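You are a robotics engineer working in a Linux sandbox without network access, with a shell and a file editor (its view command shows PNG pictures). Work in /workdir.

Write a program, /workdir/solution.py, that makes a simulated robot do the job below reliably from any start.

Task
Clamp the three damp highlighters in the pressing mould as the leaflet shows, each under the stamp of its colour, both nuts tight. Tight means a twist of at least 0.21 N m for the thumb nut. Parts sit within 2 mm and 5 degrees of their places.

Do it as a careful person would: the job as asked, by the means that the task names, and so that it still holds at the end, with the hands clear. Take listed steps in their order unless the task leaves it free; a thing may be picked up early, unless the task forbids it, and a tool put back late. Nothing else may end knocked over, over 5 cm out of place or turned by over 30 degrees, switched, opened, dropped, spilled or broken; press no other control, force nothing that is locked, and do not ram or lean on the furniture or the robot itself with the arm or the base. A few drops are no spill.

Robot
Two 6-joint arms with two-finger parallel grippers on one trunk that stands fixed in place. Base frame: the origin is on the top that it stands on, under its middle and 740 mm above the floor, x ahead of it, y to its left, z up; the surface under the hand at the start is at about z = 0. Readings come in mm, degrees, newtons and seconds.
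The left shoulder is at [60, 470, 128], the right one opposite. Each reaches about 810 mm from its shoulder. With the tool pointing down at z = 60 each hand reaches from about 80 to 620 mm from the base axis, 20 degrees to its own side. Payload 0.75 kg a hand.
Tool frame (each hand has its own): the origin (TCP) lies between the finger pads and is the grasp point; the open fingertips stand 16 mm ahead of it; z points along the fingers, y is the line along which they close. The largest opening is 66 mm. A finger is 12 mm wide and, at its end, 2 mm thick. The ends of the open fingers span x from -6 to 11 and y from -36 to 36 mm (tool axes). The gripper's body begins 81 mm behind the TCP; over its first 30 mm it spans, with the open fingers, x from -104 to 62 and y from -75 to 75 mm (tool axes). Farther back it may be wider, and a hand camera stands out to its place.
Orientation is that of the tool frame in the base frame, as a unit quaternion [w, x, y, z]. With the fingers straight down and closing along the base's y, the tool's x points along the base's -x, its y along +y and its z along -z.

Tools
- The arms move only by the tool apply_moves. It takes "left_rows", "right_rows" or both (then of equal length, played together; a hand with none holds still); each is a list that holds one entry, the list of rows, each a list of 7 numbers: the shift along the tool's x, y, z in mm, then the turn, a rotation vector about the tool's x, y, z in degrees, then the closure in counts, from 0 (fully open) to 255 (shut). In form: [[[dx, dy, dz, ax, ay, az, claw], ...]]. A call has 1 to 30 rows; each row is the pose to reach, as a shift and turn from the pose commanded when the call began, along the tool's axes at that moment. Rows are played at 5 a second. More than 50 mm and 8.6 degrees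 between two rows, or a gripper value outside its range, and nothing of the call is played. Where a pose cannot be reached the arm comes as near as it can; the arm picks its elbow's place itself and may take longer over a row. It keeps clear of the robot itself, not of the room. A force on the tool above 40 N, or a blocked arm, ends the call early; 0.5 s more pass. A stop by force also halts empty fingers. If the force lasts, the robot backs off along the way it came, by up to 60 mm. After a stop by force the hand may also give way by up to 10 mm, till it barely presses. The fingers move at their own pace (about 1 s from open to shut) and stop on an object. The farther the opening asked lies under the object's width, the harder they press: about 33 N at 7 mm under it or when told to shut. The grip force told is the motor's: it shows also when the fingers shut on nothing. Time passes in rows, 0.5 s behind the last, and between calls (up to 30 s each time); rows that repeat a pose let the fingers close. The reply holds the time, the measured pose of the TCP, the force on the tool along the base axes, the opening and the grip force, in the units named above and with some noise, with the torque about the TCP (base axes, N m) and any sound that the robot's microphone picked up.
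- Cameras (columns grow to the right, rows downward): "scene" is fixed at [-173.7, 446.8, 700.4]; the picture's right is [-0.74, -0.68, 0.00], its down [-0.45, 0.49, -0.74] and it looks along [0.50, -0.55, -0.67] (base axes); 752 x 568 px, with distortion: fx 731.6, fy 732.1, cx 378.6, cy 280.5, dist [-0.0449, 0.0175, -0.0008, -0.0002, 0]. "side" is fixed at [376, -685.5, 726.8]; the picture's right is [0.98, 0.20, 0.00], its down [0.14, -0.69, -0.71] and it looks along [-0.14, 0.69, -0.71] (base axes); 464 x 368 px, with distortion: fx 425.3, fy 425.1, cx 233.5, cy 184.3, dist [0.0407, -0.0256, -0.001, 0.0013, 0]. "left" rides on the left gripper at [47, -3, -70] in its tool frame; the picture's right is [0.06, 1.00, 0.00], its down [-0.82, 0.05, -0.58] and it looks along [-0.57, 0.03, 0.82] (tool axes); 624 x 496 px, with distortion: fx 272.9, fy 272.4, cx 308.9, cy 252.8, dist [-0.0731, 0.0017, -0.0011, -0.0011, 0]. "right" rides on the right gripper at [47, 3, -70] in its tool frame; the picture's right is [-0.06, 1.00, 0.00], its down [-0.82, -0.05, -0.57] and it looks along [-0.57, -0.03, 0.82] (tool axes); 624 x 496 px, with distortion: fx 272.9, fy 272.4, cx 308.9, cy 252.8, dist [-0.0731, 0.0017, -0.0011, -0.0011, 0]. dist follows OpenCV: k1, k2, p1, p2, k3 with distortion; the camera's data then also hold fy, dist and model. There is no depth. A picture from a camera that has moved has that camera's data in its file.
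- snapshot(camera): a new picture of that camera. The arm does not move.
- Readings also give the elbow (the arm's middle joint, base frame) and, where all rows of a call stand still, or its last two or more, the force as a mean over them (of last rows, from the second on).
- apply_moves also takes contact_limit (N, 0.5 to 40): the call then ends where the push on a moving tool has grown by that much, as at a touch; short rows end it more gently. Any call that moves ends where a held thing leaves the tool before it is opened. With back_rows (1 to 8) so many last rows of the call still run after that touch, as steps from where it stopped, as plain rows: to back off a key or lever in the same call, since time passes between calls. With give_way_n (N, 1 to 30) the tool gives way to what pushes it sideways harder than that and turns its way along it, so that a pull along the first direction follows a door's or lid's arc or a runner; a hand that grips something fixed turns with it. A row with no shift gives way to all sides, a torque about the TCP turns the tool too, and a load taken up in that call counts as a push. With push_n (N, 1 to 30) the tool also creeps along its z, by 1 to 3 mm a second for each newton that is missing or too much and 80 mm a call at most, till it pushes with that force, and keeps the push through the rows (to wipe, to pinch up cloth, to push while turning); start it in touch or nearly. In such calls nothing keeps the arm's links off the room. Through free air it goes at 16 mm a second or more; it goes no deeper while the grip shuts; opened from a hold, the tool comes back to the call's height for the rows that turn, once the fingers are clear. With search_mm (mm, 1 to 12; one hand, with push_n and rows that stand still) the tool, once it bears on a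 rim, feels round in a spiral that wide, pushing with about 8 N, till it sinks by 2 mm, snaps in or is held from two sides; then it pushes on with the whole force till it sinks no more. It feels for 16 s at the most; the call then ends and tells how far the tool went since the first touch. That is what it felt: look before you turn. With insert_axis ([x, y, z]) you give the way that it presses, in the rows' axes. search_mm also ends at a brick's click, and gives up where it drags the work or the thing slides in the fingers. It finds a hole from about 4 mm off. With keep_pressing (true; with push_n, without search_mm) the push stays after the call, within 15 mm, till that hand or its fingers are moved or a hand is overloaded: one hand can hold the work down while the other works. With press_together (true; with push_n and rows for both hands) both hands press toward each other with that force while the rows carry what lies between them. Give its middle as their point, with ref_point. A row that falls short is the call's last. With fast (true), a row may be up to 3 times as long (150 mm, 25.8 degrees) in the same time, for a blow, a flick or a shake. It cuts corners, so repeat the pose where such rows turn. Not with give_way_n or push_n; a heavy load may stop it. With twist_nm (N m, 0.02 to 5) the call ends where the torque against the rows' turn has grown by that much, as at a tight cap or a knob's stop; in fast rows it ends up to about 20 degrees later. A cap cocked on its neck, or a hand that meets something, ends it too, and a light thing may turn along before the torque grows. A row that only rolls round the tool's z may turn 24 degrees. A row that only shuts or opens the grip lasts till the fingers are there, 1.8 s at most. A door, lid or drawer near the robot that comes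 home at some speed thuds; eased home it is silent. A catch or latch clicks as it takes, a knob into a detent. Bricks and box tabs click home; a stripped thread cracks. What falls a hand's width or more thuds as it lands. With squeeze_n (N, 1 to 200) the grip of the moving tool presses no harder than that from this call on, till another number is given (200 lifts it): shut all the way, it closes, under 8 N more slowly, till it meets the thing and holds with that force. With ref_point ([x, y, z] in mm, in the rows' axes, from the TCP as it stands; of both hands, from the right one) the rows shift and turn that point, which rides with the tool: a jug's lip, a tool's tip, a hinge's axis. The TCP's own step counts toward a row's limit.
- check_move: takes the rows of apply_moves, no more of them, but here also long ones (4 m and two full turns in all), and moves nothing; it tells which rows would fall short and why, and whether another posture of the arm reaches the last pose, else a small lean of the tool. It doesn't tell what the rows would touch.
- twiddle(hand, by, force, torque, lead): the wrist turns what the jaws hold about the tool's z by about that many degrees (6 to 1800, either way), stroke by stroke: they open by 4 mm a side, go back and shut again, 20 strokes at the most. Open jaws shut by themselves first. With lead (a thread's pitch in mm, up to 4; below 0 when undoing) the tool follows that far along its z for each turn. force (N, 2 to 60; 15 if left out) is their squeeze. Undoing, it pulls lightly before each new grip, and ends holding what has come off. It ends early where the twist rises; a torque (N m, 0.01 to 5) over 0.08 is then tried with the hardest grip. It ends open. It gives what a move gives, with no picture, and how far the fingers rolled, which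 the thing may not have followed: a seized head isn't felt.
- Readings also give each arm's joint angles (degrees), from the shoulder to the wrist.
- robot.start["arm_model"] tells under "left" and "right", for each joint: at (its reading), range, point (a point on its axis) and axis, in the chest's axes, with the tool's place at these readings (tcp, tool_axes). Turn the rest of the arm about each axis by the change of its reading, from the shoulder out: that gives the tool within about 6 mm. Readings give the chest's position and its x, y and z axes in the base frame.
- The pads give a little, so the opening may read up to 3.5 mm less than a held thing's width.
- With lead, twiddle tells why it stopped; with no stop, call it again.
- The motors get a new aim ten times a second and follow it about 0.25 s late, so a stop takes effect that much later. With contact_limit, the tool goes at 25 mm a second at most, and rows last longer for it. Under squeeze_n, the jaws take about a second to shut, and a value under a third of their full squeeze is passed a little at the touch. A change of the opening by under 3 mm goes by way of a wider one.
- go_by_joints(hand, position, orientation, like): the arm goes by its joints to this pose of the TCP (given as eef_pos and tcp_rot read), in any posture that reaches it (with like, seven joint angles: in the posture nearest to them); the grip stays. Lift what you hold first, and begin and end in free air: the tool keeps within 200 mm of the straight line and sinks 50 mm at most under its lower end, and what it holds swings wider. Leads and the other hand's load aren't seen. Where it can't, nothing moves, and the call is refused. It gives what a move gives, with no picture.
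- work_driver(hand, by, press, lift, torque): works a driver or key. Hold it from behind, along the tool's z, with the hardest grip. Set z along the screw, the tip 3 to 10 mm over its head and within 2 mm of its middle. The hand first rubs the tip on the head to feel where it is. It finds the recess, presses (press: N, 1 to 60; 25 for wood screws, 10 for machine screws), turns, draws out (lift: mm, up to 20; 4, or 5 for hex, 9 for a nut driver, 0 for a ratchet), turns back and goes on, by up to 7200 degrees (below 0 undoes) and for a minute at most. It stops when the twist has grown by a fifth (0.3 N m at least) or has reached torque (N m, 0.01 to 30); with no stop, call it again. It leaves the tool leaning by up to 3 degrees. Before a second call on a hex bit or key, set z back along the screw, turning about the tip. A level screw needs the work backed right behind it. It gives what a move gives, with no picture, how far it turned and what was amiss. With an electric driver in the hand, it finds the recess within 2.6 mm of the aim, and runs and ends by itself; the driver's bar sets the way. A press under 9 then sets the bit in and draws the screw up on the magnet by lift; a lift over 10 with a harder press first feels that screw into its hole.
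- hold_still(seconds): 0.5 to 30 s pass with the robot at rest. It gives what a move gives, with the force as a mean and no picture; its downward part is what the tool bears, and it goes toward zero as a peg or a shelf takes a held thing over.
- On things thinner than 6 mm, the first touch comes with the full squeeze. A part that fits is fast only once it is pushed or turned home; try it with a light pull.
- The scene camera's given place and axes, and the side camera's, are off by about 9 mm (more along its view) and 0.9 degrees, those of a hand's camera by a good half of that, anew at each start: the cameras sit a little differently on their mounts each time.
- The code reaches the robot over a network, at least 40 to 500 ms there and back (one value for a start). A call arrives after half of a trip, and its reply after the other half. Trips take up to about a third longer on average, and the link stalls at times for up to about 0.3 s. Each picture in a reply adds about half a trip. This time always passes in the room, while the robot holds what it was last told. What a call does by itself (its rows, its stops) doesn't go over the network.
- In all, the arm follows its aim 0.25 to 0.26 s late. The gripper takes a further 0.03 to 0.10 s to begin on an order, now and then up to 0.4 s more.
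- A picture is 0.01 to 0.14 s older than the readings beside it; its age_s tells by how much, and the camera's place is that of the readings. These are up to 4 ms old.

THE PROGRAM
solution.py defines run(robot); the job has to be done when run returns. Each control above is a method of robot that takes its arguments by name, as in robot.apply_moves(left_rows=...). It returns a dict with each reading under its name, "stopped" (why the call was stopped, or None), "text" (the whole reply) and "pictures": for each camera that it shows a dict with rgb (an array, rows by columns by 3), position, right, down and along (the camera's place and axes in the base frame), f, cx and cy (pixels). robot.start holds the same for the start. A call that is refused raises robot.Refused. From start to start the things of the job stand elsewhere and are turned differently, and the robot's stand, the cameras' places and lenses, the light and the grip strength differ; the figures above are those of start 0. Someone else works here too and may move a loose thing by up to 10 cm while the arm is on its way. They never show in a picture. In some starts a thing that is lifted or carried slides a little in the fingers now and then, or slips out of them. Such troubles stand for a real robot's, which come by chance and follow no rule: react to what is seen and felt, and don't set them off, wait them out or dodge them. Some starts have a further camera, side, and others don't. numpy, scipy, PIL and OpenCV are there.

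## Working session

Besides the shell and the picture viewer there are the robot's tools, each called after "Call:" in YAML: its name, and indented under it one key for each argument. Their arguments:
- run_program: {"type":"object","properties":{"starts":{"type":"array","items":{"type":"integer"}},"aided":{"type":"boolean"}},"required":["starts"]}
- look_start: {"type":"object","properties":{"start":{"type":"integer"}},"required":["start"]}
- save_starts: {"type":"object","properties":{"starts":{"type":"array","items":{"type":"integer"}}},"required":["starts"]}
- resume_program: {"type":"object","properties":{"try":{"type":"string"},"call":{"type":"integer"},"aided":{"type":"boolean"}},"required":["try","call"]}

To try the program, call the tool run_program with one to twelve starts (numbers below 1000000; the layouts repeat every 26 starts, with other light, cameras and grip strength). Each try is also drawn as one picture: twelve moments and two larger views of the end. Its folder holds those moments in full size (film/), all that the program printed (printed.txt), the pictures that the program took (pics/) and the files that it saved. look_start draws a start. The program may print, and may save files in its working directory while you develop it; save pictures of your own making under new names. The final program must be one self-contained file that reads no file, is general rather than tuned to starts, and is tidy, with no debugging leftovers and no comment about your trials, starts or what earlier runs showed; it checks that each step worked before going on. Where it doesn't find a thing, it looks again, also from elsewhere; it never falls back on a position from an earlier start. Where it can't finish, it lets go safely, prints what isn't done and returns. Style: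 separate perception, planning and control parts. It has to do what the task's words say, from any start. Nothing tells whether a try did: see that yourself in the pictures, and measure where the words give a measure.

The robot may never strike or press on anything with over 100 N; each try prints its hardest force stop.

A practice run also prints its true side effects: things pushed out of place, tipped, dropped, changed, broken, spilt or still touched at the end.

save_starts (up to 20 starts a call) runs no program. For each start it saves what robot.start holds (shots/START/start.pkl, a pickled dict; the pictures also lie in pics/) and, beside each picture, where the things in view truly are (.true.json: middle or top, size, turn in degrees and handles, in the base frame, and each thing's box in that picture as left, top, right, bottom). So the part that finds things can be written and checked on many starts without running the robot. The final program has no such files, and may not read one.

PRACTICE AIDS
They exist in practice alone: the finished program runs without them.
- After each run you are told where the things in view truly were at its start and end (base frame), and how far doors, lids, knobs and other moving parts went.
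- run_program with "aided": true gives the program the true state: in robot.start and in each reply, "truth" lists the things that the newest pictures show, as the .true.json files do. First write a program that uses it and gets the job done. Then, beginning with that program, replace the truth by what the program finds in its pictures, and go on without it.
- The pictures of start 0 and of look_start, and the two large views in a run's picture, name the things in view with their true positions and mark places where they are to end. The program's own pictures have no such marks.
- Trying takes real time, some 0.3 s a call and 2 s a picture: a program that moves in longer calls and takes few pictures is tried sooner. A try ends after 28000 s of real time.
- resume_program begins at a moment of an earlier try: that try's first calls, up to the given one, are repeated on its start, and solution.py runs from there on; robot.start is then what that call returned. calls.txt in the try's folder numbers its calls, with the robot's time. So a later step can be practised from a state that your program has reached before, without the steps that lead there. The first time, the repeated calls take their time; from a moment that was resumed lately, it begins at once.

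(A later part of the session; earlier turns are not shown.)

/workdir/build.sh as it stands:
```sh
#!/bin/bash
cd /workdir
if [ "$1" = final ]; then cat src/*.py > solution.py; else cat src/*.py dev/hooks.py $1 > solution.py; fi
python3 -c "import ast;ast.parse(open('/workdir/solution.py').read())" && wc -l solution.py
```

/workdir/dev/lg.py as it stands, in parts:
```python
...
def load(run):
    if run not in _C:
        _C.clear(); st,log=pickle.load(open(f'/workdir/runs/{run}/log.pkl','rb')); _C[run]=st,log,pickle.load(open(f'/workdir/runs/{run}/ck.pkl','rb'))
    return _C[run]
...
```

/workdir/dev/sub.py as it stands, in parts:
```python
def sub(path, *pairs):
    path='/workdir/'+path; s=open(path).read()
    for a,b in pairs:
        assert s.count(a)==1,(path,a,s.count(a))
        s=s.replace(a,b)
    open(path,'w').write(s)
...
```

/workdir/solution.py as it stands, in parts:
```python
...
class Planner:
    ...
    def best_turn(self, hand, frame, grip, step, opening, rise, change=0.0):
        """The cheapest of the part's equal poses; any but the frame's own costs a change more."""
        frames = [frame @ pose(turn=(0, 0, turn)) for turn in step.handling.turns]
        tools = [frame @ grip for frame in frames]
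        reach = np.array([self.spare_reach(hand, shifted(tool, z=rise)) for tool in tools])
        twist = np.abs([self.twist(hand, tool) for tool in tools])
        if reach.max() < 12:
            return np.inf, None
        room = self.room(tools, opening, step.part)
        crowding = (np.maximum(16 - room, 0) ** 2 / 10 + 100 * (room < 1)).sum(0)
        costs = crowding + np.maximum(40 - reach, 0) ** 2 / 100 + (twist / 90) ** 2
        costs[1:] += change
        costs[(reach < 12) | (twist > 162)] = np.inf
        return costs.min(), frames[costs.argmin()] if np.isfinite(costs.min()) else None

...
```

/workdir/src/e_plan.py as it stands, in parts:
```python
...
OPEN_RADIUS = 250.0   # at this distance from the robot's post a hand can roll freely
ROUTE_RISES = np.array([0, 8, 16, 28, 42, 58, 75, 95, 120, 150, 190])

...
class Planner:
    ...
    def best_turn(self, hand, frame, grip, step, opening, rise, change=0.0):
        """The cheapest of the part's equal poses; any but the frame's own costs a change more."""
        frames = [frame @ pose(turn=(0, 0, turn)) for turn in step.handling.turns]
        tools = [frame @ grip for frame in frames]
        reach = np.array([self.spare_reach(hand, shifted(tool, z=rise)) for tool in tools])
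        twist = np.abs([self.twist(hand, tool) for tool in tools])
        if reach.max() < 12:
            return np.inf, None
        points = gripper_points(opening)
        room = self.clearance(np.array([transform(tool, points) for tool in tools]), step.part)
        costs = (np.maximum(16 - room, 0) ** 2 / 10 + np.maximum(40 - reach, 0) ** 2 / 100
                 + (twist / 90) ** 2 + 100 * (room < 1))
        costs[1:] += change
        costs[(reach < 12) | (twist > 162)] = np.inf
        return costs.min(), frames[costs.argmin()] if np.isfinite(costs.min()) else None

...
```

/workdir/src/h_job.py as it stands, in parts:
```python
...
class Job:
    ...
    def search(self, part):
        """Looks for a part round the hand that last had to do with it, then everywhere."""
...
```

```bash
cd /workdir; cat > /tmp/e.py <<'EOF'
exec(open('/workdir/dev/sub.py').read())
sub('src/e_plan.py',
('''        crowding = (np.maximum(16 - room, 0) ** 2 / 10 + 100 * (room < 1)).sum(0)
''','''        crowding = (np.maximum(WANTED_ROOM - room, 0) ** 2 / 10 + 100 * (room < 1)).sum(0)
'''),
('''ROUTE_RISES =''','''WANTED_ROOM = np.array([[16.0], [12.0]])   # round the fingertips, and round the rest of the hand
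ROUTE_RISES ='''))
EOF
python3 /tmp/e.py; ./build.sh; python3 dev/dry2.py /tmp/new.pkl;  python3 - <<'EOF'
import pickle,collections
o,n=[pickle.load(open(f'/tmp/{x}.pkl','rb')) for x in('old','new')]
for k in o:
    a,b=[[r[:4] for r in d[k]] for d in(o,n)]
    if a!=b: print(k,[r for r in o[k] if r[:4] not in b],[r for r in n[k] if r[:4] not in a])
d=n
print(' seat rest<9',collections.Counter((r[1],r[2],r[3],r[6]) for v in d.values() for r in v if r[0]=='seat' and r[6][1]<9))
print(' take tight',[(k,)+r[1:] for k,v in d.items() for r in v if r[0]=='take' and min(r[6])<8])
print('big twist',[(k,)+r for k,v in d.items() for r in v if abs(r[4])>100])
print('big twist old',[(k,)+r for k,v in o.items() for r in v if abs(r[4])>100])
EOF
cat /tmp/d1.txt /tmp/d2.txt
```

```text
2230 solution.py
4 [('take', 'clamp bar', 'r', 21, 8, 44, (15, 6)), ('seat', 'clamp bar', 'r', 21, 27, 0, (7, 18))] [('take', 'clamp bar', 'r', 14, 8, 44, (15, 3)), ('seat', 'clamp bar', 'r', 14, 27, 0, (7, 18))]
20 [('take', 'bronze stamp', 'l', 8, -34, 40, (26, 11)), ('seat', 'bronze stamp', 'l', 8, 6, 0, (7, 15))] [('take', 'bronze stamp', 'r', 0, 78, 40, (26, 5)), ('seat', 'bronze stamp', 'r', 0, 15, 0, (7, 14))]
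 seat rest<9 Counter()
 take tight [(4, 'clamp bar', 'r', 14, 8, 44, (15, 3)), (9, 'clamp bar', 'r', 0, -10, 39, (6, 15)), (20, 'bronze stamp', 'r', 0, 78, 40, (26, 5)), (23, 'clamp bar', 'r', 0, -38, 34, (5, 40))]
big twist [(10, 'take', 'bronze pan', 'r', 8, -155, 58, (15, 9)), (23, 'take', 'guide plate', 'r', 14, -139, 66, (24, 18)), (23, 'seat', 'guide plate', 'r', 14, -148, 0, (1, 15))]
big twist old [(23, 'take', 'guide plate', 'r', 14, -139, 66, (24, 18)), (23, 'seat', 'guide plate', 'r', 14, -148, 0, (1, 15))]
```

```bash
cd /workdir; cat > /tmp/e.py <<'EOF'
exec(open('/workdir/dev/sub.py').read())
sub('src/e_plan.py',
('''(np.maximum(WANTED_ROOM - room, 0) ** 2 / 10 + 100 * (room < 1)).sum(0)''','''(28 * np.maximum(1 - room / WANTED_ROOM, 0) ** 2 + 100 * (room < 1)).sum(0)'''),
('''[[16.0], [12.0]]''','''[[15.0], [13.0]]'''))
EOF
python3 /tmp/e.py; ./build.sh; (timeout 400 python3 -u dev/dry.py d 0 40 > /tmp/d1.txt &) ; python3 dev/dry2.py /tmp/new.pkl;  python3 - <<'EOF'
import pickle,collections
o,n=[pickle.load(open(f'/tmp/{x}.pkl','rb')) for x in('old','new')]
for k in o:
    a,b=[[r[:4] for r in d[k]] for d in(o,n)]
    if a!=b: print(k,[r for r in o[k] if r[:4] not in b],[r for r in n[k] if r[:4] not in a])
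d=n
print(' seat rest<9',collections.Counter((r[1],r[2],r[3],r[6]) for v in d.values() for r in v if r[0]=='seat' and r[6][1]<9))
print(' take tight',[(k,)+r[1:] for k,v in d.items() for r in v if r[0]=='take' and min(r[6])<8])
print('big twist',[(k,)+r for k,v in d.items() for r in v if abs(r[4])>100])
EOF
timeout 250 python3 -u dev/dry.py d 40 65; cat /tmp/d1.txt
```

```text
2230 solution.py
0 [('take', 'guide plate', 'r', 7, 36, 66, (24, 19)), ('seat', 'guide plate', 'r', 7, 27, 0, (1, 11))] [('take', 'guide plate', 'r', 0, -143, 66, (24, 20)), ('seat', 'guide plate', 'r', 0, 27, 0, (2, 16))]
3 [('take', 'guide plate', 'r', 7, 36, 66, (24, 19)), ('seat', 'guide plate', 'r', 7, 27, 0, (1, 11))] [('take', 'guide plate', 'r', 0, -143, 66, (24, 20)), ('seat', 'guide plate', 'r', 0, 27, 0, (2, 16))]
5 [('take', 'guide plate', 'r', 7, 36, 66, (24, 19)), ('seat', 'guide plate', 'r', 7, 27, 0, (1, 11))] [('take', 'guide plate', 'r', 0, -143, 66, (24, 20)), ('seat', 'guide plate', 'r', 0, 27, 0, (2, 16))]
6 [('take', 'guide plate', 'r', 7, 36, 66, (24, 19)), ('seat', 'guide plate', 'r', 7, 27, 0, (1, 11))] [('take', 'guide plate', 'r', 0, -143, 66, (24, 20)), ('seat', 'guide plate', 'r', 0, 27, 0, (2, 16))]
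7 [('take', 'guide plate', 'r', 7, 36, 66, (24, 19)), ('seat', 'guide plate', 'r', 7, 27, 0, (1, 11))] [('take', 'guide plate', 'r', 0, -143, 66, (24, 20)), ('seat', 'guide plate', 'r', 0, 27, 0, (2, 16))]
8 [('take', 'guide plate', 'r', 7, 36, 66, (24, 19)), ('seat', 'guide plate', 'r', 7, 27, 0, (1, 11))] [('take', 'guide plate', 'r', 0, -143, 66, (24, 20)), ('seat', 'guide plate', 'r', 0, 27, 0, (2, 16))]
9 [('take', 'guide plate', 'r', 7, 36, 66, (24, 19)), ('seat', 'guide plate', 'r', 7, 27, 0, (1, 11))] [('take', 'guide plate', 'r', 0, -143, 66, (24, 20)), ('seat', 'guide plate', 'r', 0, 27, 0, (2, 16))]
11 [('take', 'guide plate', 'r', 7, 36, 66, (24, 19)), ('seat', 'guide plate', 'r', 7, 27, 0, (1, 11))] [('take', 'guide plate', 'r', 0, -143, 66, (24, 20)), ('seat', 'guide plate', 'r', 0, 27, 0, (2, 16))]
12 [('take', 'guide plate', 'r', 7, 36, 66, (24, 19)), ('seat', 'guide plate', 'r', 7, 27, 0, (1, 11))] [('take', 'guide plate', 'r', 0, -143, 66, (24, 20)), ('seat', 'guide plate', 'r', 0, 27, 0, (2, 16))]
14 [('take', 'guide plate', 'r', 7, 36, 66, (24, 19)), ('seat', 'guide plate', 'r', 7, 27, 0, (1, 11))] [('take', 'guide plate', 'r', 0, -143, 66, (24, 20)), ('seat', 'guide plate', 'r', 0, 27, 0, (2, 16))]
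18 [('take', 'guide plate', 'r', 7, 36, 66, (24, 19)), ('seat', 'guide plate', 'r', 7, 27, 0, (1, 11))] [('take', 'guide plate', 'r', 0, -143, 66, (24, 20)), ('seat', 'guide plate', 'r', 0, 27, 0, (2, 16))]
20 [('take', 'guide plate', 'r', 7, 36, 66, (24, 19)), ('seat', 'guide plate', 'r', 7, 27, 0, (1, 11))] [('take', 'guide plate', 'r', 0, -143, 66, (24, 20)), ('seat', 'guide plate', 'r', 0, 27, 0, (2, 16))]
22 [('take', 'guide plate', 'r', 7, 36, 66, (24, 19)), ('seat', 'guide plate', 'r', 7, 27, 0, (1, 11))] [('take', 'guide plate', 'r', 0, -143, 66, (24, 20)), ('seat', 'guide plate', 'r', 0, 27, 0, (2, 16))]
24 [('take', 'guide plate', 'r', 7, 36, 66, (24, 19)), ('seat', 'guide plate', 'r', 7, 27, 0, (1, 11))] [('take', 'guide plate', 'r', 0, -143, 66, (24, 20)), ('seat', 'guide plate', 'r', 0, 27, 0, (2, 16))]
 seat rest<9 Counter()
 take tight [(4, 'clamp bar', 'r', 21, 8, 44, (15, 6)), (9, 'clamp bar', 'r', 0, -10, 39, (6, 15)), (23, 'clamp bar', 'r', 0, -38, 34, (5, 40))]
big twist [(0, 'take', 'guide plate', 'r', 0, -143, 66, (24, 20)), (3, 'take', 'guide plate', 'r', 0, -143, 66, (24, 20)), (5, 'take', 'guide plate', 'r', 0, -143, 66, (24, 20)), (6, 'take', 'guide plate', 'r', 0, -143, 66, (24, 20)), (7, 'take', 'guide plate', 'r', 0, -143, 66, (24, 20)), (8, 'take', 'guide plate', 'r', 0, -143, 66, (24, 20)), (9, 'take', 'guide plate', 'r', 0, -143, 66, (24, 20)), (10, 'take', 'bronze pan', 'r', 8, -155, 58, (15, 9)), (11, 'take', 'guide plate', 'r', 0, -143, 66, (24, 20)), (12, 'take', 'guide plate', 'r', 0, -143, 66, (24, 20)), (14, 'take', 'guide plate', 'r', 0, -143, 66, (24, 20)), (18, 'take', 'guide plate', 'r', 0, -143, 66, (24, 20)), (20, 'take', 'guide plate', 'r', 0, -143, 66, (24, 20)), (22, 'take', 'guide plate', 'r', 0, -143, 66, (24, 20)), (23,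 'take', 'guide plate', 'r', 14, -139, 66, (24, 18)), (23, 'seat', 'guide plate', 'r', 14, -148, 0, (1, 15)), (24, 'take', 'guide plate', 'r', 0, -143, 66, (24, 20))]
bad 0 time 220.63635802268982
bad 0 time 366.1468873023987
```

```bash
cd /workdir; sed -i 's|+ (twist / 90) \*\* 2|+ (twist / 70) ** 2|' src/e_plan.py; ./build.sh; python3 dev/dry2.py /tmp/new.pkl;  python3 - <<'EOF'
import pickle,collections
o,n=[pickle.load(open(f'/tmp/{x}.pkl','rb')) for x in('old','new')]
for k in o:
    a,b=[[r[:4] for r in d[k]] for d in(o,n)]
    if a!=b: print(k,[r for r in o[k] if r[:4] not in b],[r for r in n[k] if r[:4] not in a])
d=n
print(' seat rest<9',collections.Counter((r[1],r[2],r[3],r[6]) for v in d.values() for r in v if r[0]=='seat' and r[6][1]<9))
print(' take tight',[(k,)+r[1:] for k,v in d.items() for r in v if r[0]=='take' and min(r[6])<9])
print('big twist',[(k,)+r for k,v in d.items() for r in v if abs(r[4])>100])
EOF
```

```text
2230 solution.py
0 [('take', 'guide plate', 'r', 7, 36, 66, (24, 19)), ('seat', 'guide plate', 'r', 7, 27, 0, (1, 11))] [('take', 'guide plate', 'r', 0, 36, 66, (24, 20)), ('seat', 'guide plate', 'r', 0, 27, 0, (2, 16))]
3 [('take', 'guide plate', 'r', 7, 36, 66, (24, 19)), ('seat', 'guide plate', 'r', 7, 27, 0, (1, 11))] [('take', 'guide plate', 'r', 0, 36, 66, (24, 20)), ('seat', 'guide plate', 'r', 0, 27, 0, (2, 16))]
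5 [('take', 'guide plate', 'r', 7, 36, 66, (24, 19)), ('seat', 'guide plate', 'r', 7, 27, 0, (1, 11))] [('take', 'guide plate', 'r', 0, 36, 66, (24, 20)), ('seat', 'guide plate', 'r', 0, 27, 0, (2, 16))]
6 [('take', 'guide plate', 'r', 7, 36, 66, (24, 19)), ('seat', 'guide plate', 'r', 7, 27, 0, (1, 11))] [('take', 'guide plate', 'r', 0, 36, 66, (24, 20)), ('seat', 'guide plate', 'r', 0, 27, 0, (2, 16))]
7 [('take', 'guide plate', 'r', 7, 36, 66, (24, 19)), ('seat', 'guide plate', 'r', 7, 27, 0, (1, 11))] [('take', 'guide plate', 'r', 0, 36, 66, (24, 20)), ('seat', 'guide plate', 'r', 0, 27, 0, (2, 16))]
8 [('take', 'guide plate', 'r', 7, 36, 66, (24, 19)), ('seat', 'guide plate', 'r', 7, 27, 0, (1, 11)), ('take', 'clamp bar', 'r', 0, 38, 44, (40, 23)), ('seat', 'clamp bar', 'r', 0, 27, 0, (7, 19))] [('take', 'guide plate', 'r', 0, 36, 66, (24, 20)), ('seat', 'guide plate', 'r', 0, 27, 0, (2, 16)), ('take', 'clamp bar', 'l', 0, 18, 44, (40, 27)), ('seat', 'clamp bar', 'l', 0, -26, 0, (7, 19))]
9 [('take', 'guide plate', 'r', 7, 36, 66, (24, 19)), ('seat', 'guide plate', 'r', 7, 27, 0, (1, 11))] [('take', 'guide plate', 'r', 0, 36, 66, (24, 20)), ('seat', 'guide plate', 'r', 0, 27, 0, (2, 16))]
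11 [('take', 'guide plate', 'r', 7, 36, 66, (24, 19)), ('seat', 'guide plate', 'r', 7, 27, 0, (1, 11)), ('take', 'clamp bar', 'r', 0, 32, 44, (28, 22)), ('seat', 'clamp bar', 'r', 0, 27, 0, (7, 19))] [('take', 'guide plate', 'r', 0, 36, 66, (24, 20)), ('seat', 'guide plate', 'r', 0, 27, 0, (2, 16)), ('take', 'clamp bar', 'l', 0, 0, 44, (29, 22)), ('seat', 'clamp bar', 'l', 0, -26, 0, (7, 19))]
12 [('take', 'guide plate', 'r', 7, 36, 66, (24, 19)), ('seat', 'guide plate', 'r', 7, 27, 0, (1, 11))] [('take', 'guide plate', 'r', 0, 36, 66, (24, 20)), ('seat', 'guide plate', 'r', 0, 27, 0, (2, 16))]
14 [('take', 'guide plate', 'r', 7, 36, 66, (24, 19)), ('seat', 'guide plate', 'r', 7, 27, 0, (1, 11))] [('take', 'guide plate', 'r', 0, 36, 66, (24, 20)), ('seat', 'guide plate', 'r', 0, 27, 0, (2, 16))]
18 [('take', 'guide plate', 'r', 7, 36, 66, (24, 19)), ('seat', 'guide plate', 'r', 7, 27, 0, (1, 11))] [('take', 'guide plate', 'r', 0, 36, 66, (24, 20)), ('seat', 'guide plate', 'r', 0, 27, 0, (2, 16))]
20 [('take', 'guide plate', 'r', 7, 36, 66, (24, 19)), ('seat', 'guide plate', 'r', 7, 27, 0, (1, 11))] [('take', 'guide plate', 'r', 0, 36, 66, (24, 20)), ('seat', 'guide plate', 'r', 0, 27, 0, (2, 16))]
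22 [('take', 'guide plate', 'r', 7, 36, 66, (24, 19)), ('seat', 'guide plate', 'r', 7, 27, 0, (1, 11))] [('take', 'guide plate', 'r', 0, 36, 66, (24, 20)), ('seat', 'guide plate', 'r', 0, 27, 0, (2, 16))]
24 [('take', 'guide plate', 'r', 7, 36, 66, (24, 19)), ('seat', 'guide plate', 'r', 7, 27, 0, (1, 11))] [('take', 'guide plate', 'r', 0, 36, 66, (24, 20)), ('seat', 'guide plate', 'r', 0, 27, 0, (2, 16))]
 seat rest<9 Counter()
 take tight [(4, 'clamp bar', 'r', 21, 8, 44, (15, 6)), (9, 'clamp bar', 'r', 0, -10, 39, (6, 15)), (21, 'guide plate', 'r', 0, 17, 66, (8, 29)), (23, 'clamp bar', 'r', 0, -38, 34, (5, 40))]
big twist [(23, 'take', 'guide plate', 'r', 14, -139, 66, (24, 18)), (23, 'seat', 'guide plate', 'r', 14, -148, 0, (1, 15))]
```

```bash
cd /workdir; diff -r /tmp/src_021 src; ./build.sh; awk 'length>100' src/*.py
```

```text
diff -r /tmp/src_021/d_scene.py src/d_scene.py
160c160
<     def best_fit(self, thing, pictures, guesses, error=5, best=(-1.0, None)):
---
>     def best_fit(self, thing, pictures, guesses, error=5, best=(-1.0, None), enough=0.85):
163c163
<             if best[0] > 0.85:
---
>             if best[0] > enough:
222c222
<         return self.best_fit(thing, [picture], guesses)
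---
>         return self.best_fit(thing, [picture], guesses, enough=0.72 if firm else 0.85)
diff -r /tmp/src_021/e_plan.py src/e_plan.py
9a10
> WANTED_ROOM = np.array([[15.0], [13.0]])   # round the fingertips, and round the rest of the hand
125a127,141
>     def room(self, tools, opening, part):
>         """For each tool pose, how far the fingertips and the rest of the hand keep from things."""
>         local = gripper_points(opening)
>         points = np.array([transform(tool, local) for tool in tools])
>         tips, rest = points[:, local[:, 2] > 5], points[:, local[:, 2] <= 5]
>         from_board = np.where(tips[..., 2] < BOARD_TOP, self.scene.beyond_edge(tips), FAR)
>         return np.array([np.clip(from_board.min(1), 0, self.clearance(tips, part)),
>                          self.clearance(rest, part)])
> 
>     def opening_for(self, step, tool):
>         """The opening on the way down: the usual one, or less where the fingertips need room."""
>         openings = np.linspace(step.handling.opening, step.handling.width + 8, 3)
>         rooms = [min(self.room([tool], opening, step.part).min(), 5) for opening in openings]
>         return openings[np.argmax(rooms + 0.1 * openings)]
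> 
153,156c169,171
<         points = gripper_points(opening)
<         room = self.clearance(np.array([transform(tool, points) for tool in tools]), step.part)
<         costs = (np.maximum(16 - room, 0) ** 2 / 10 + np.maximum(40 - reach, 0) ** 2 / 100
<                  + (twist / 90) ** 2 + 100 * (room < 1))
---
>         room = self.room(tools, opening, step.part)
>         crowding = (28 * np.maximum(1 - room / WANTED_ROOM, 0) ** 2 + 100 * (room < 1)).sum(0)
>         costs = crowding + np.maximum(40 - reach, 0) ** 2 / 100 + (twist / 70) ** 2
diff -r /tmp/src_021/g_skills.py src/g_skills.py
41a42
>         opening = self.planner.opening_for(step, frame @ grip)
66a68,70
>         opening = self.planner.opening_for(step, part.pose @ grip)
>         if opening < step.handling.opening:
>             self.set_opening(opening)
76c80
<         self.held = part
---
>         part.pose[1, 3], self.held = 0.0, part   # the pads have centred it
2230 solution.py
```

Call:
run_program:
  starts: [130,132,138,140,147,149,153,134]
  aided: true

```text
start 130: the program ran to its end; ended at 838 s after 583 calls; force stops 0; side effects: none; picture: runs/022_start130/film.png
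truly, at the start (base frame, mm): damp gold pan middle [380.0, 168.0, 19.0], turned 90.0 degrees; gold stamp middle [409.0, -196.0, 24.0], turned -56.0 degrees; damp rose pan middle [220.0, 168.0, 19.0], turned 90.0 degrees; rose stamp middle [433.0, -296.0, 22.0], turned 137.0 degrees; damp bronze pan middle [300.0, 168.0, 19.0], turned 90.0 degrees; bronze stamp middle [117.0, -206.0, 16.0], turned 38.0 degrees; guide plate middle [400.0, -10.0, 14.0], turned -90.0 degrees; clamp bar middle [195.0, -10.0, 13.0], turned -90.0 degrees; thumb nut middle [103.0, -329.0, 9.0], turned -165.0 degrees; thumb nut middle [308.0, -274.0, 17.0], turned 81.0 degrees; mould base middle [295.0, -10.0, 46.0], turned -90.0 degrees; grey work board middle [300.0, -10.0, 8.0], turned -90.0 degrees; mould leaflet middle [559.0, 52.0, 133.0], turned -89.0 degrees; white wash cloth middle [255.0, -442.0, 19.0]
truly, at the end (base frame, mm): damp gold pan middle [295.0, 42.0, 25.0], turned 76.0 degrees; gold stamp middle [296.0, 41.0, 45.0], turned -30.0 degrees; damp rose pan middle [295.0, -11.0, 25.0], turned 90.0 degrees; rose stamp middle [295.0, -10.0, 45.0], turned -157.0 degrees; damp bronze pan middle [295.0, -62.0, 25.0], turned 75.0 degrees; bronze stamp middle [295.0, -63.0, 45.0], turned 40.0 degrees; guide plate middle [295.0, -10.0, 30.0], turned -90.0 degrees; clamp bar middle [295.0, -11.0, 66.0], turned -90.0 degrees; thumb nut middle [295.0, -97.0, 80.0], turned -102.0 degrees; thumb nut middle [295.0, 77.0, 80.0], turned 70.0 degrees; white wash cloth middle [255.0, -442.0, 19.0]; mould base middle [295.0, -10.0, 46.0], turned -90.0 degrees; grey work board middle [300.0, -10.0, 8.0], turned -90.0 degrees; white tray middle [75.0, -662.0, 18.0], turned -90.0 degrees
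stopped in row 26 (right hand): the held thing left the tool; the commanded pose is now the measured one
Done: the mould is clamped.

start 132: the program ran to its end; ended at 862 s after 594 calls; force stops 0; side effects: none; picture: runs/022_start132/film.png
truly, at the start (base frame, mm): damp gold pan middle [430.0, 118.0, 19.0], turned 90.0 degrees; gold stamp middle [166.0, -29.0, 16.0], turned 177.0 degrees; damp rose pan middle [270.0, 118.0, 19.0], turned 90.0 degrees; rose stamp middle [359.0, -356.0, 20.0], turned 135.0 degrees; damp bronze pan middle [350.0, 118.0, 19.0], turned 90.0 degrees; bronze stamp middle [325.0, -250.0, 24.0], turned -48.0 degrees; guide plate middle [450.0, -60.0, 14.0], turned -90.0 degrees; clamp bar middle [245.0, -60.0, 13.0], turned -90.0 degrees; thumb nut middle [156.0, -107.0, 9.0], turned 9.0 degrees; thumb nut middle [148.0, -287.0, 9.0], turned -85.0 degrees; mould base middle [345.0, -60.0, 46.0], turned -90.0 degrees; grey work board middle [350.0, -60.0, 8.0], turned -90.0 degrees; mould leaflet middle [605.0, -47.0, 133.0], turned -89.0 degrees
truly, at the end (base frame, mm): damp gold pan middle [346.0, -8.0, 25.0], turned 14.0 degrees; gold stamp middle [346.0, -8.0, 45.0], turned 176.0 degrees; damp rose pan middle [345.0, -60.0, 25.0], turned 90.0 degrees; rose stamp middle [345.0, -59.0, 45.0], turned -168.0 degrees; damp bronze pan middle [345.0, -112.0, 25.0], turned -1.0 degrees; bronze stamp middle [346.0, -112.0, 45.0], turned 27.0 degrees; guide plate middle [346.0, -59.0, 30.0], turned -90.0 degrees; clamp bar middle [346.0, -60.0, 66.0], turned -90.0 degrees; thumb nut middle [345.0, -147.0, 80.0], turned 63.0 degrees; thumb nut middle [346.0, 27.0, 80.0], turned -170.0 degrees; white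 wash cloth middle [305.0, -492.0, 19.0]; mould base middle [346.0, -60.0, 46.0], turned -90.0 degrees; grey work board middle [350.0, -60.0, 8.0], turned -90.0 degrees; white tray middle [125.0, -712.0, 18.0], turned -90.0 degrees
Done: the mould is clamped.

start 138: the program ran to its end; ended at 841 s after 544 calls; force stops 0; side effects: none; picture: runs/022_start138/film.png
truly, at the start (base frame, mm): damp gold pan middle [380.0, 168.0, 19.0], turned 90.0 degrees; gold stamp middle [317.0, -325.0, 16.0], turned -178.0 degrees; damp rose pan middle [220.0, 168.0, 19.0], turned 90.0 degrees; rose stamp middle [416.0, -209.0, 24.0], turned 144.0 degrees; damp bronze pan middle [300.0, 168.0, 19.0], turned 90.0 degrees; bronze stamp middle [141.0, -145.0, 20.0], turned 18.0 degrees; guide plate middle [400.0, -10.0, 14.0], turned -90.0 degrees; clamp bar middle [143.0, -9.0, 11.0], turned -62.0 degrees; thumb nut middle [322.0, -160.0, 17.0], turned 171.0 degrees; thumb nut middle [202.0, -222.0, 17.0], turned 36.0 degrees; mould base middle [295.0, -10.0, 46.0], turned -90.0 degrees; grey work board middle [300.0, -10.0, 8.0], turned -90.0 degrees; mould leaflet middle [565.0, -10.0, 133.0], turned -90.0 degrees; white wash cloth middle [255.0, -442.0, 19.0]
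truly, at the end (base frame, mm): damp gold pan middle [294.0, 43.0, 26.0], turned 60.0 degrees; gold stamp middle [294.0, 44.0, 45.0], turned -102.0 degrees; damp rose pan middle [294.0, -9.0, 25.0], turned 107.0 degrees; rose stamp middle [294.0, -9.0, 45.0], turned 160.0 degrees; damp bronze pan middle [295.0, -61.0, 25.0], turned 62.0 degrees; bronze stamp middle [295.0, -61.0, 45.0], turned 17.0 degrees; guide plate middle [294.0, -9.0, 30.0], turned -90.0 degrees; clamp bar middle [295.0, -9.0, 66.0], turned -90.0 degrees; thumb nut middle [295.0, -96.0, 80.0], turned -87.0 degrees; thumb nut middle [294.0, 78.0, 80.0], turned 37.0 degrees; white wash cloth middle [255.0, -442.0, 19.0]; mould base middle [294.0, -9.0, 46.0], turned -90.0 degrees; grey work board middle [300.0, -10.0, 8.0], turned -90.0 degrees; white tray middle [75.0, -662.0, 18.0], turned -90.0 degrees
stopped in row 14 (left hand): the held thing left the tool; the commanded pose is now the measured one
Done: the mould is clamped.

start 140: the program ran to its end; ended at 892 s after 620 calls; force stops 0; side effects: none; picture: runs/022_start140/film.png
truly, at the start (base frame, mm): damp gold pan middle [430.0, 118.0, 19.0], turned 90.0 degrees; gold stamp middle [119.0, -43.0, 16.0], turned 28.0 degrees; damp rose pan middle [270.0, 118.0, 19.0], turned 90.0 degrees; rose stamp middle [316.0, -376.0, 16.0], turned 49.0 degrees; damp bronze pan middle [350.0, 118.0, 19.0], turned 90.0 degrees; bronze stamp middle [236.0, -285.0, 24.0], turned 14.0 degrees; guide plate middle [450.0, -60.0, 14.0], turned -90.0 degrees; clamp bar middle [253.0, -16.0, 13.0], turned -78.0 degrees; thumb nut middle [406.0, -413.0, 9.0], turned -84.0 degrees; thumb nut middle [433.0, -198.0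, 17.0], turned -112.0 degrees; mould base middle [345.0, -60.0, 46.0], turned -90.0 degrees; grey work board middle [350.0, -60.0, 8.0], turned -90.0 degrees; mould leaflet middle [607.0, -181.0, 133.0], turned -91.0 degrees; white wash cloth middle [305.0, -492.0, 19.0]
truly, at the end (base frame, mm): damp gold pan middle [345.0, -8.0, 25.0], turned 16.0 degrees; gold stamp middle [345.0, -8.0, 45.0], turned 28.0 degrees; damp rose pan middle [345.0, -60.0, 25.0], turned 91.0 degrees; rose stamp middle [345.0, -59.0, 45.0], turned 110.0 degrees; damp bronze pan middle [345.0, -112.0, 25.0], turned -133.0 degrees; bronze stamp middle [345.0, -112.0, 45.0], turned 89.0 degrees; guide plate middle [345.0, -60.0, 30.0], turned -90.0 degrees; clamp bar middle [345.0, -60.0, 66.0], turned -90.0 degrees; thumb nut middle [344.0, -147.0, 80.0], turned 38.0 degrees; thumb nut middle [345.0, 27.0, 80.0], turned -127.0 degrees; white wash cloth middle [305.0, -492.0, 19.0]; mould base middle [345.0, -60.0, 46.0], turned -90.0 degrees; grey work board middle [350.0, -60.0, 8.0], turned -90.0 degrees; mould leaflet middle [607.0, -181.0, 133.0], turned -91.0 degrees; white tray middle [125.0, -712.0, 18.0], turned -90.0 degrees
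Done: the mould is clamped.

start 147: the program ran to its end; ended at 885 s after 662 calls; force stops 0; side effects: none; picture: runs/022_start147/film.png
truly, at the start (base frame, mm): damp gold pan middle [430.0, 118.0, 19.0], turned 90.0 degrees; gold stamp middle [112.0, -183.0, 16.0], turned -11.0 degrees; damp rose pan middle [270.0, 118.0, 19.0], turned 90.0 degrees; rose stamp middle [266.0, -215.0, 24.0], turned 120.0 degrees; damp bronze pan middle [350.0, 118.0, 19.0], turned 90.0 degrees; bronze stamp middle [336.0, -214.0, 24.0], turned 11.0 degrees; guide plate middle [450.0, -60.0, 14.0], turned -90.0 degrees; clamp bar middle [194.0, -28.0, 11.0], turned 105.0 degrees; thumb nut middle [266.0, -146.0, 17.0], turned -1.0 degrees; thumb nut middle [435.0, -316.0, 17.0], turned -121.0 degrees; mould base middle [345.0, -60.0, 46.0], turned -90.0 degrees; grey work board middle [350.0, -60.0, 8.0], turned -90.0 degrees; mould leaflet middle [615.0, -60.0, 133.0], turned -90.0 degrees; white wash cloth middle [305.0, -492.0, 19.0]
truly, at the end (base frame, mm): damp gold pan middle [346.0, -8.0, 25.0], turned 14.0 degrees; gold stamp middle [346.0, -7.0, 45.0], turned -9.0 degrees; damp rose pan middle [345.0, -60.0, 25.0], turned 91.0 degrees; rose stamp middle [345.0, -59.0, 45.0], turned 134.0 degrees; damp bronze pan middle [344.0, -112.0, 25.0], turned 88.0 degrees; bronze stamp middle [345.0, -112.0, 45.0], turned 41.0 degrees; guide plate middle [345.0, -60.0, 30.0], turned -91.0 degrees; clamp bar middle [345.0, -60.0, 66.0], turned 89.0 degrees; thumb nut middle [346.0, 27.0, 80.0], turned -86.0 degrees; thumb nut middle [343.0, -147.0, 80.0], turned 89.0 degrees; white wash cloth middle [305.0, -492.0, 19.0]; mould base middle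 [345.0, -60.0, 46.0], turned -91.0 degrees; grey work board middle [350.0, -60.0, 8.0], turned -90.0 degrees; white tray middle [125.0, -712.0, 18.0], turned -90.0 degrees
stopped in row 8 (right hand): the held thing left the tool; the commanded pose is now the measured one
Done: the mould is clamped.

start 149: the program ran to its end; ended at 851 s after 591 calls; force stops 0; side effects: none; picture: runs/022_start149/film.png
truly, at the start (base frame, mm): damp gold pan middle [430.0, 118.0, 19.0], turned 90.0 degrees; gold stamp middle [147.0, 14.0, 16.0], turned 36.0 degrees; damp rose pan middle [270.0, 118.0, 19.0], turned 90.0 degrees; rose stamp middle [125.0, -62.0, 16.0], turned -20.0 degrees; damp bronze pan middle [350.0, 118.0, 19.0], turned 90.0 degrees; bronze stamp middle [115.0, -182.0, 16.0], turned 64.0 degrees; guide plate middle [450.0, -60.0, 14.0], turned -90.0 degrees; clamp bar middle [256.0, -80.0, 13.0], turned 82.0 degrees; thumb nut middle [287.0, -358.0, 9.0], turned 16.0 degrees; thumb nut middle [441.0, -193.0, 17.0], turned -82.0 degrees; mould base middle [345.0, -60.0, 46.0], turned -90.0 degrees; grey work board middle [350.0, -60.0, 8.0], turned -90.0 degrees; mould leaflet middle [608.0, -68.0, 133.0], turned -90.0 degrees; white wash cloth middle [305.0, -492.0, 19.0]
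truly, at the end (base frame, mm): damp gold pan middle [344.0, -8.0, 25.0], turned 15.0 degrees; gold stamp middle [345.0, -7.0, 45.0], turned 51.0 degrees; damp rose pan middle [345.0, -60.0, 25.0], turned 91.0 degrees; rose stamp middle [345.0, -60.0, 45.0], turned -19.0 degrees; damp bronze pan middle [345.0, -112.0, 25.0], turned 90.0 degrees; bronze stamp middle [345.0, -111.0, 45.0], turned 64.0 degrees; guide plate middle [345.0, -60.0, 30.0], turned -90.0 degrees; clamp bar middle [344.0, -60.0, 66.0], turned 91.0 degrees; thumb nut middle [344.0, 27.0, 80.0], turned -139.0 degrees; thumb nut middle [345.0, -147.0, 80.0], turned 133.0 degrees; white wash cloth middle [305.0, -492.0, 19.0]; mould base middle [345.0, -60.0, 46.0], turned -90.0 degrees; grey work board middle [350.0, -60.0, 8.0], turned -90.0 degrees; white tray middle [125.0, -712.0, 18.0], turned -90.0 degrees
the second nut has moved
Done: the mould is clamped.

start 153: the program ran to its end; ended at 807 s after 596 calls; force stops 0; side effects: none; picture: runs/022_start153/film.png
truly, at the start (base frame, mm): damp gold pan middle [430.0, 168.0, 19.0], turned 90.0 degrees; gold stamp middle [265.0, -18.0, 24.0], turned 104.0 degrees; damp rose pan middle [270.0, 168.0, 19.0], turned 90.0 degrees; rose stamp middle [499.0, -259.0, 21.0], turned -85.0 degrees; damp bronze pan middle [350.0, 168.0, 19.0], turned 90.0 degrees; bronze stamp middle [202.0, 108.0, 22.0], turned 17.0 degrees; guide plate middle [450.0, -10.0, 14.0], turned -90.0 degrees; clamp bar middle [260.0, -315.0, 5.0], turned 179.0 degrees; thumb nut middle [413.0, -346.0, 9.0], turned 72.0 degrees; thumb nut middle [223.0, -83.0, 17.0], turned 50.0 degrees; mould base middle [345.0, -10.0, 46.0], turned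 -90.0 degrees; grey work board middle [350.0, -10.0, 8.0], turned -90.0 degrees; mould leaflet middle [609.0, 8.0, 133.0], turned -90.0 degrees; white wash cloth middle [305.0, -442.0, 19.0]
truly, at the end (base frame, mm): damp gold pan middle [345.0, 42.0, 25.0], turned 75.0 degrees; gold stamp middle [345.0, 41.0, 45.0], turned 73.0 degrees; damp rose pan middle [345.0, -10.0, 25.0], turned 90.0 degrees; rose stamp middle [345.0, -10.0, 45.0], turned -131.0 degrees; damp bronze pan middle [345.0, -62.0, 25.0], turned 26.0 degrees; bronze stamp middle [345.0, -62.0, 45.0], turned 29.0 degrees; guide plate middle [345.0, -10.0, 30.0], turned -90.0 degrees; clamp bar middle [345.0, -10.0, 66.0], turned -90.0 degrees; thumb nut middle [345.0, 77.0, 80.0], turned 47.0 degrees; thumb nut middle [344.0, -97.0, 80.0], turned 128.0 degrees; white wash cloth middle [305.0, -442.0, 19.0]; mould base middle [345.0, -10.0, 46.0], turned -90.0 degrees; white tray middle [125.0, -662.0, 18.0], turned -90.0 degrees; grey work board middle [350.0, -10.0, 8.0], turned -90.0 degrees
Done: the mould is clamped.

start 134: the program ran to its end; ended at 847 s after 569 calls; force stops 0; side effects: none; picture: runs/022_start134/film.png
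truly, at the start (base frame, mm): damp gold pan middle [380.0, 168.0, 19.0], turned 90.0 degrees; gold stamp middle [424.0, -155.0, 24.0], turned 62.0 degrees; damp rose pan middle [220.0, 168.0, 19.0], turned 90.0 degrees; rose stamp middle [281.0, -331.0, 16.0], turned 6.0 degrees; damp bronze pan middle [300.0, 168.0, 19.0], turned 90.0 degrees; bronze stamp middle [140.0, -155.0, 20.0], turned -120.0 degrees; guide plate middle [413.0, 6.0, 14.0], turned 92.0 degrees; clamp bar middle [117.0, -4.0, 5.0], turned -89.0 degrees; thumb nut middle [367.0, -386.0, 9.0], turned 5.0 degrees; thumb nut middle [210.0, -281.0, 17.0], turned 156.0 degrees; mould base middle [295.0, -10.0, 46.0], turned -90.0 degrees; grey work board middle [300.0, -10.0, 8.0], turned -90.0 degrees; mould leaflet middle [565.0, -10.0, 133.0], turned -90.0 degrees; white wash cloth middle [255.0, -442.0, 19.0]
truly, at the end (base frame, mm): damp gold pan middle [293.0, 42.0, 25.0], turned 78.0 degrees; gold stamp middle [293.0, 43.0, 45.0], turned 133.0 degrees; damp rose pan middle [294.0, -10.0, 25.0], turned 91.0 degrees; rose stamp middle [294.0, -9.0, 45.0], turned 67.0 degrees; damp bronze pan middle [294.0, -62.0, 25.0], turned 76.0 degrees; bronze stamp middle [294.0, -61.0, 45.0], turned -120.0 degrees; guide plate middle [294.0, -9.0, 30.0], turned 90.0 degrees; clamp bar middle [294.0, -10.0, 66.0], turned -90.0 degrees; thumb nut middle [294.0, -97.0, 80.0], turned 136.0 degrees; thumb nut middle [293.0, 77.0, 80.0], turned 108.0 degrees; white wash cloth middle [255.0, -442.0, 19.0]; mould base middle [294.0, -10.0, 46.0], turned -90.0 degrees; grey work board middle [300.0, -10.0, 8.0], turned -90.0 degrees; white tray middle [75.0, -662.0, 18.0], turned -90.0 degrees
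Done: the mould is clamped.
```

```bash
cd /workdir; cat > dev/sum.py <<'EOF'
import pickle,sys,numpy as np,re,glob
for d in sorted(glob.glob(f'/workdir/runs/{sys.argv[1]}_start*')):
    st,log=pickle.load(open(d+'/log.pkl','rb')); F=[]
    for n,(name,kw,r) in enumerate(log,1):
        if isinstance(r,dict) and 'right_contact_force' in r:
            F.append((max(np.linalg.norm(r[h+'_contact_force']) for h in('left','right')),n))
    tr=open(d+'/trace.txt').read().split('\n')
    ev=[re.sub(r' +',' ',re.sub(r'^\[(\d+) \d+s\]',r'\1',l))[:70] for l in tr if re.search('SETBACK|UNSETT|SEATED.*False|FIND MOULD|REFUSED',l)]
    print(d[-3:],'F',[(round(f),n) for f,n in sorted(F)[-3:]],' | '.join(ev))
EOF
python3 dev/sum.py 022
```

```text
130 F [(10, 139), (10, 540), (11, 496)] 111 UNSETTLED [ 1.2 -0.2] 0.50 1.50 | 137 SETBACK stopped in row 26 (right hand): the held thing left the to | 305 UNSETTLED [0.1 1.4] 0.81 1.30
132 F [(10, 455), (11, 305), (12, 501)] 
134 F [(10, 90), (10, 96), (11, 396)] 40 UNSETTLED [ 0.5 -0. ] 0.45 1.30
138 F [(11, 163), (11, 411), (11, 358)] 49 SETBACK stopped in row 14 (left hand): the held thing left the tool
140 F [(10, 246), (11, 554), (12, 549)] 187 UNSETTLED [2.1 1.1] 0.50 1.50
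147 F [(12, 72), (12, 339), (12, 70)] 81 UNSETTLED [1.9 1.4] 0.45 1.30 | 147 SETBACK stopped in row 8 (right hand): the held thing left the too
149 F [(11, 47), (11, 53), (12, 312)] 334 SETBACK the second nut has moved
153 F [(10, 375), (10, 222), (11, 99)] 
```

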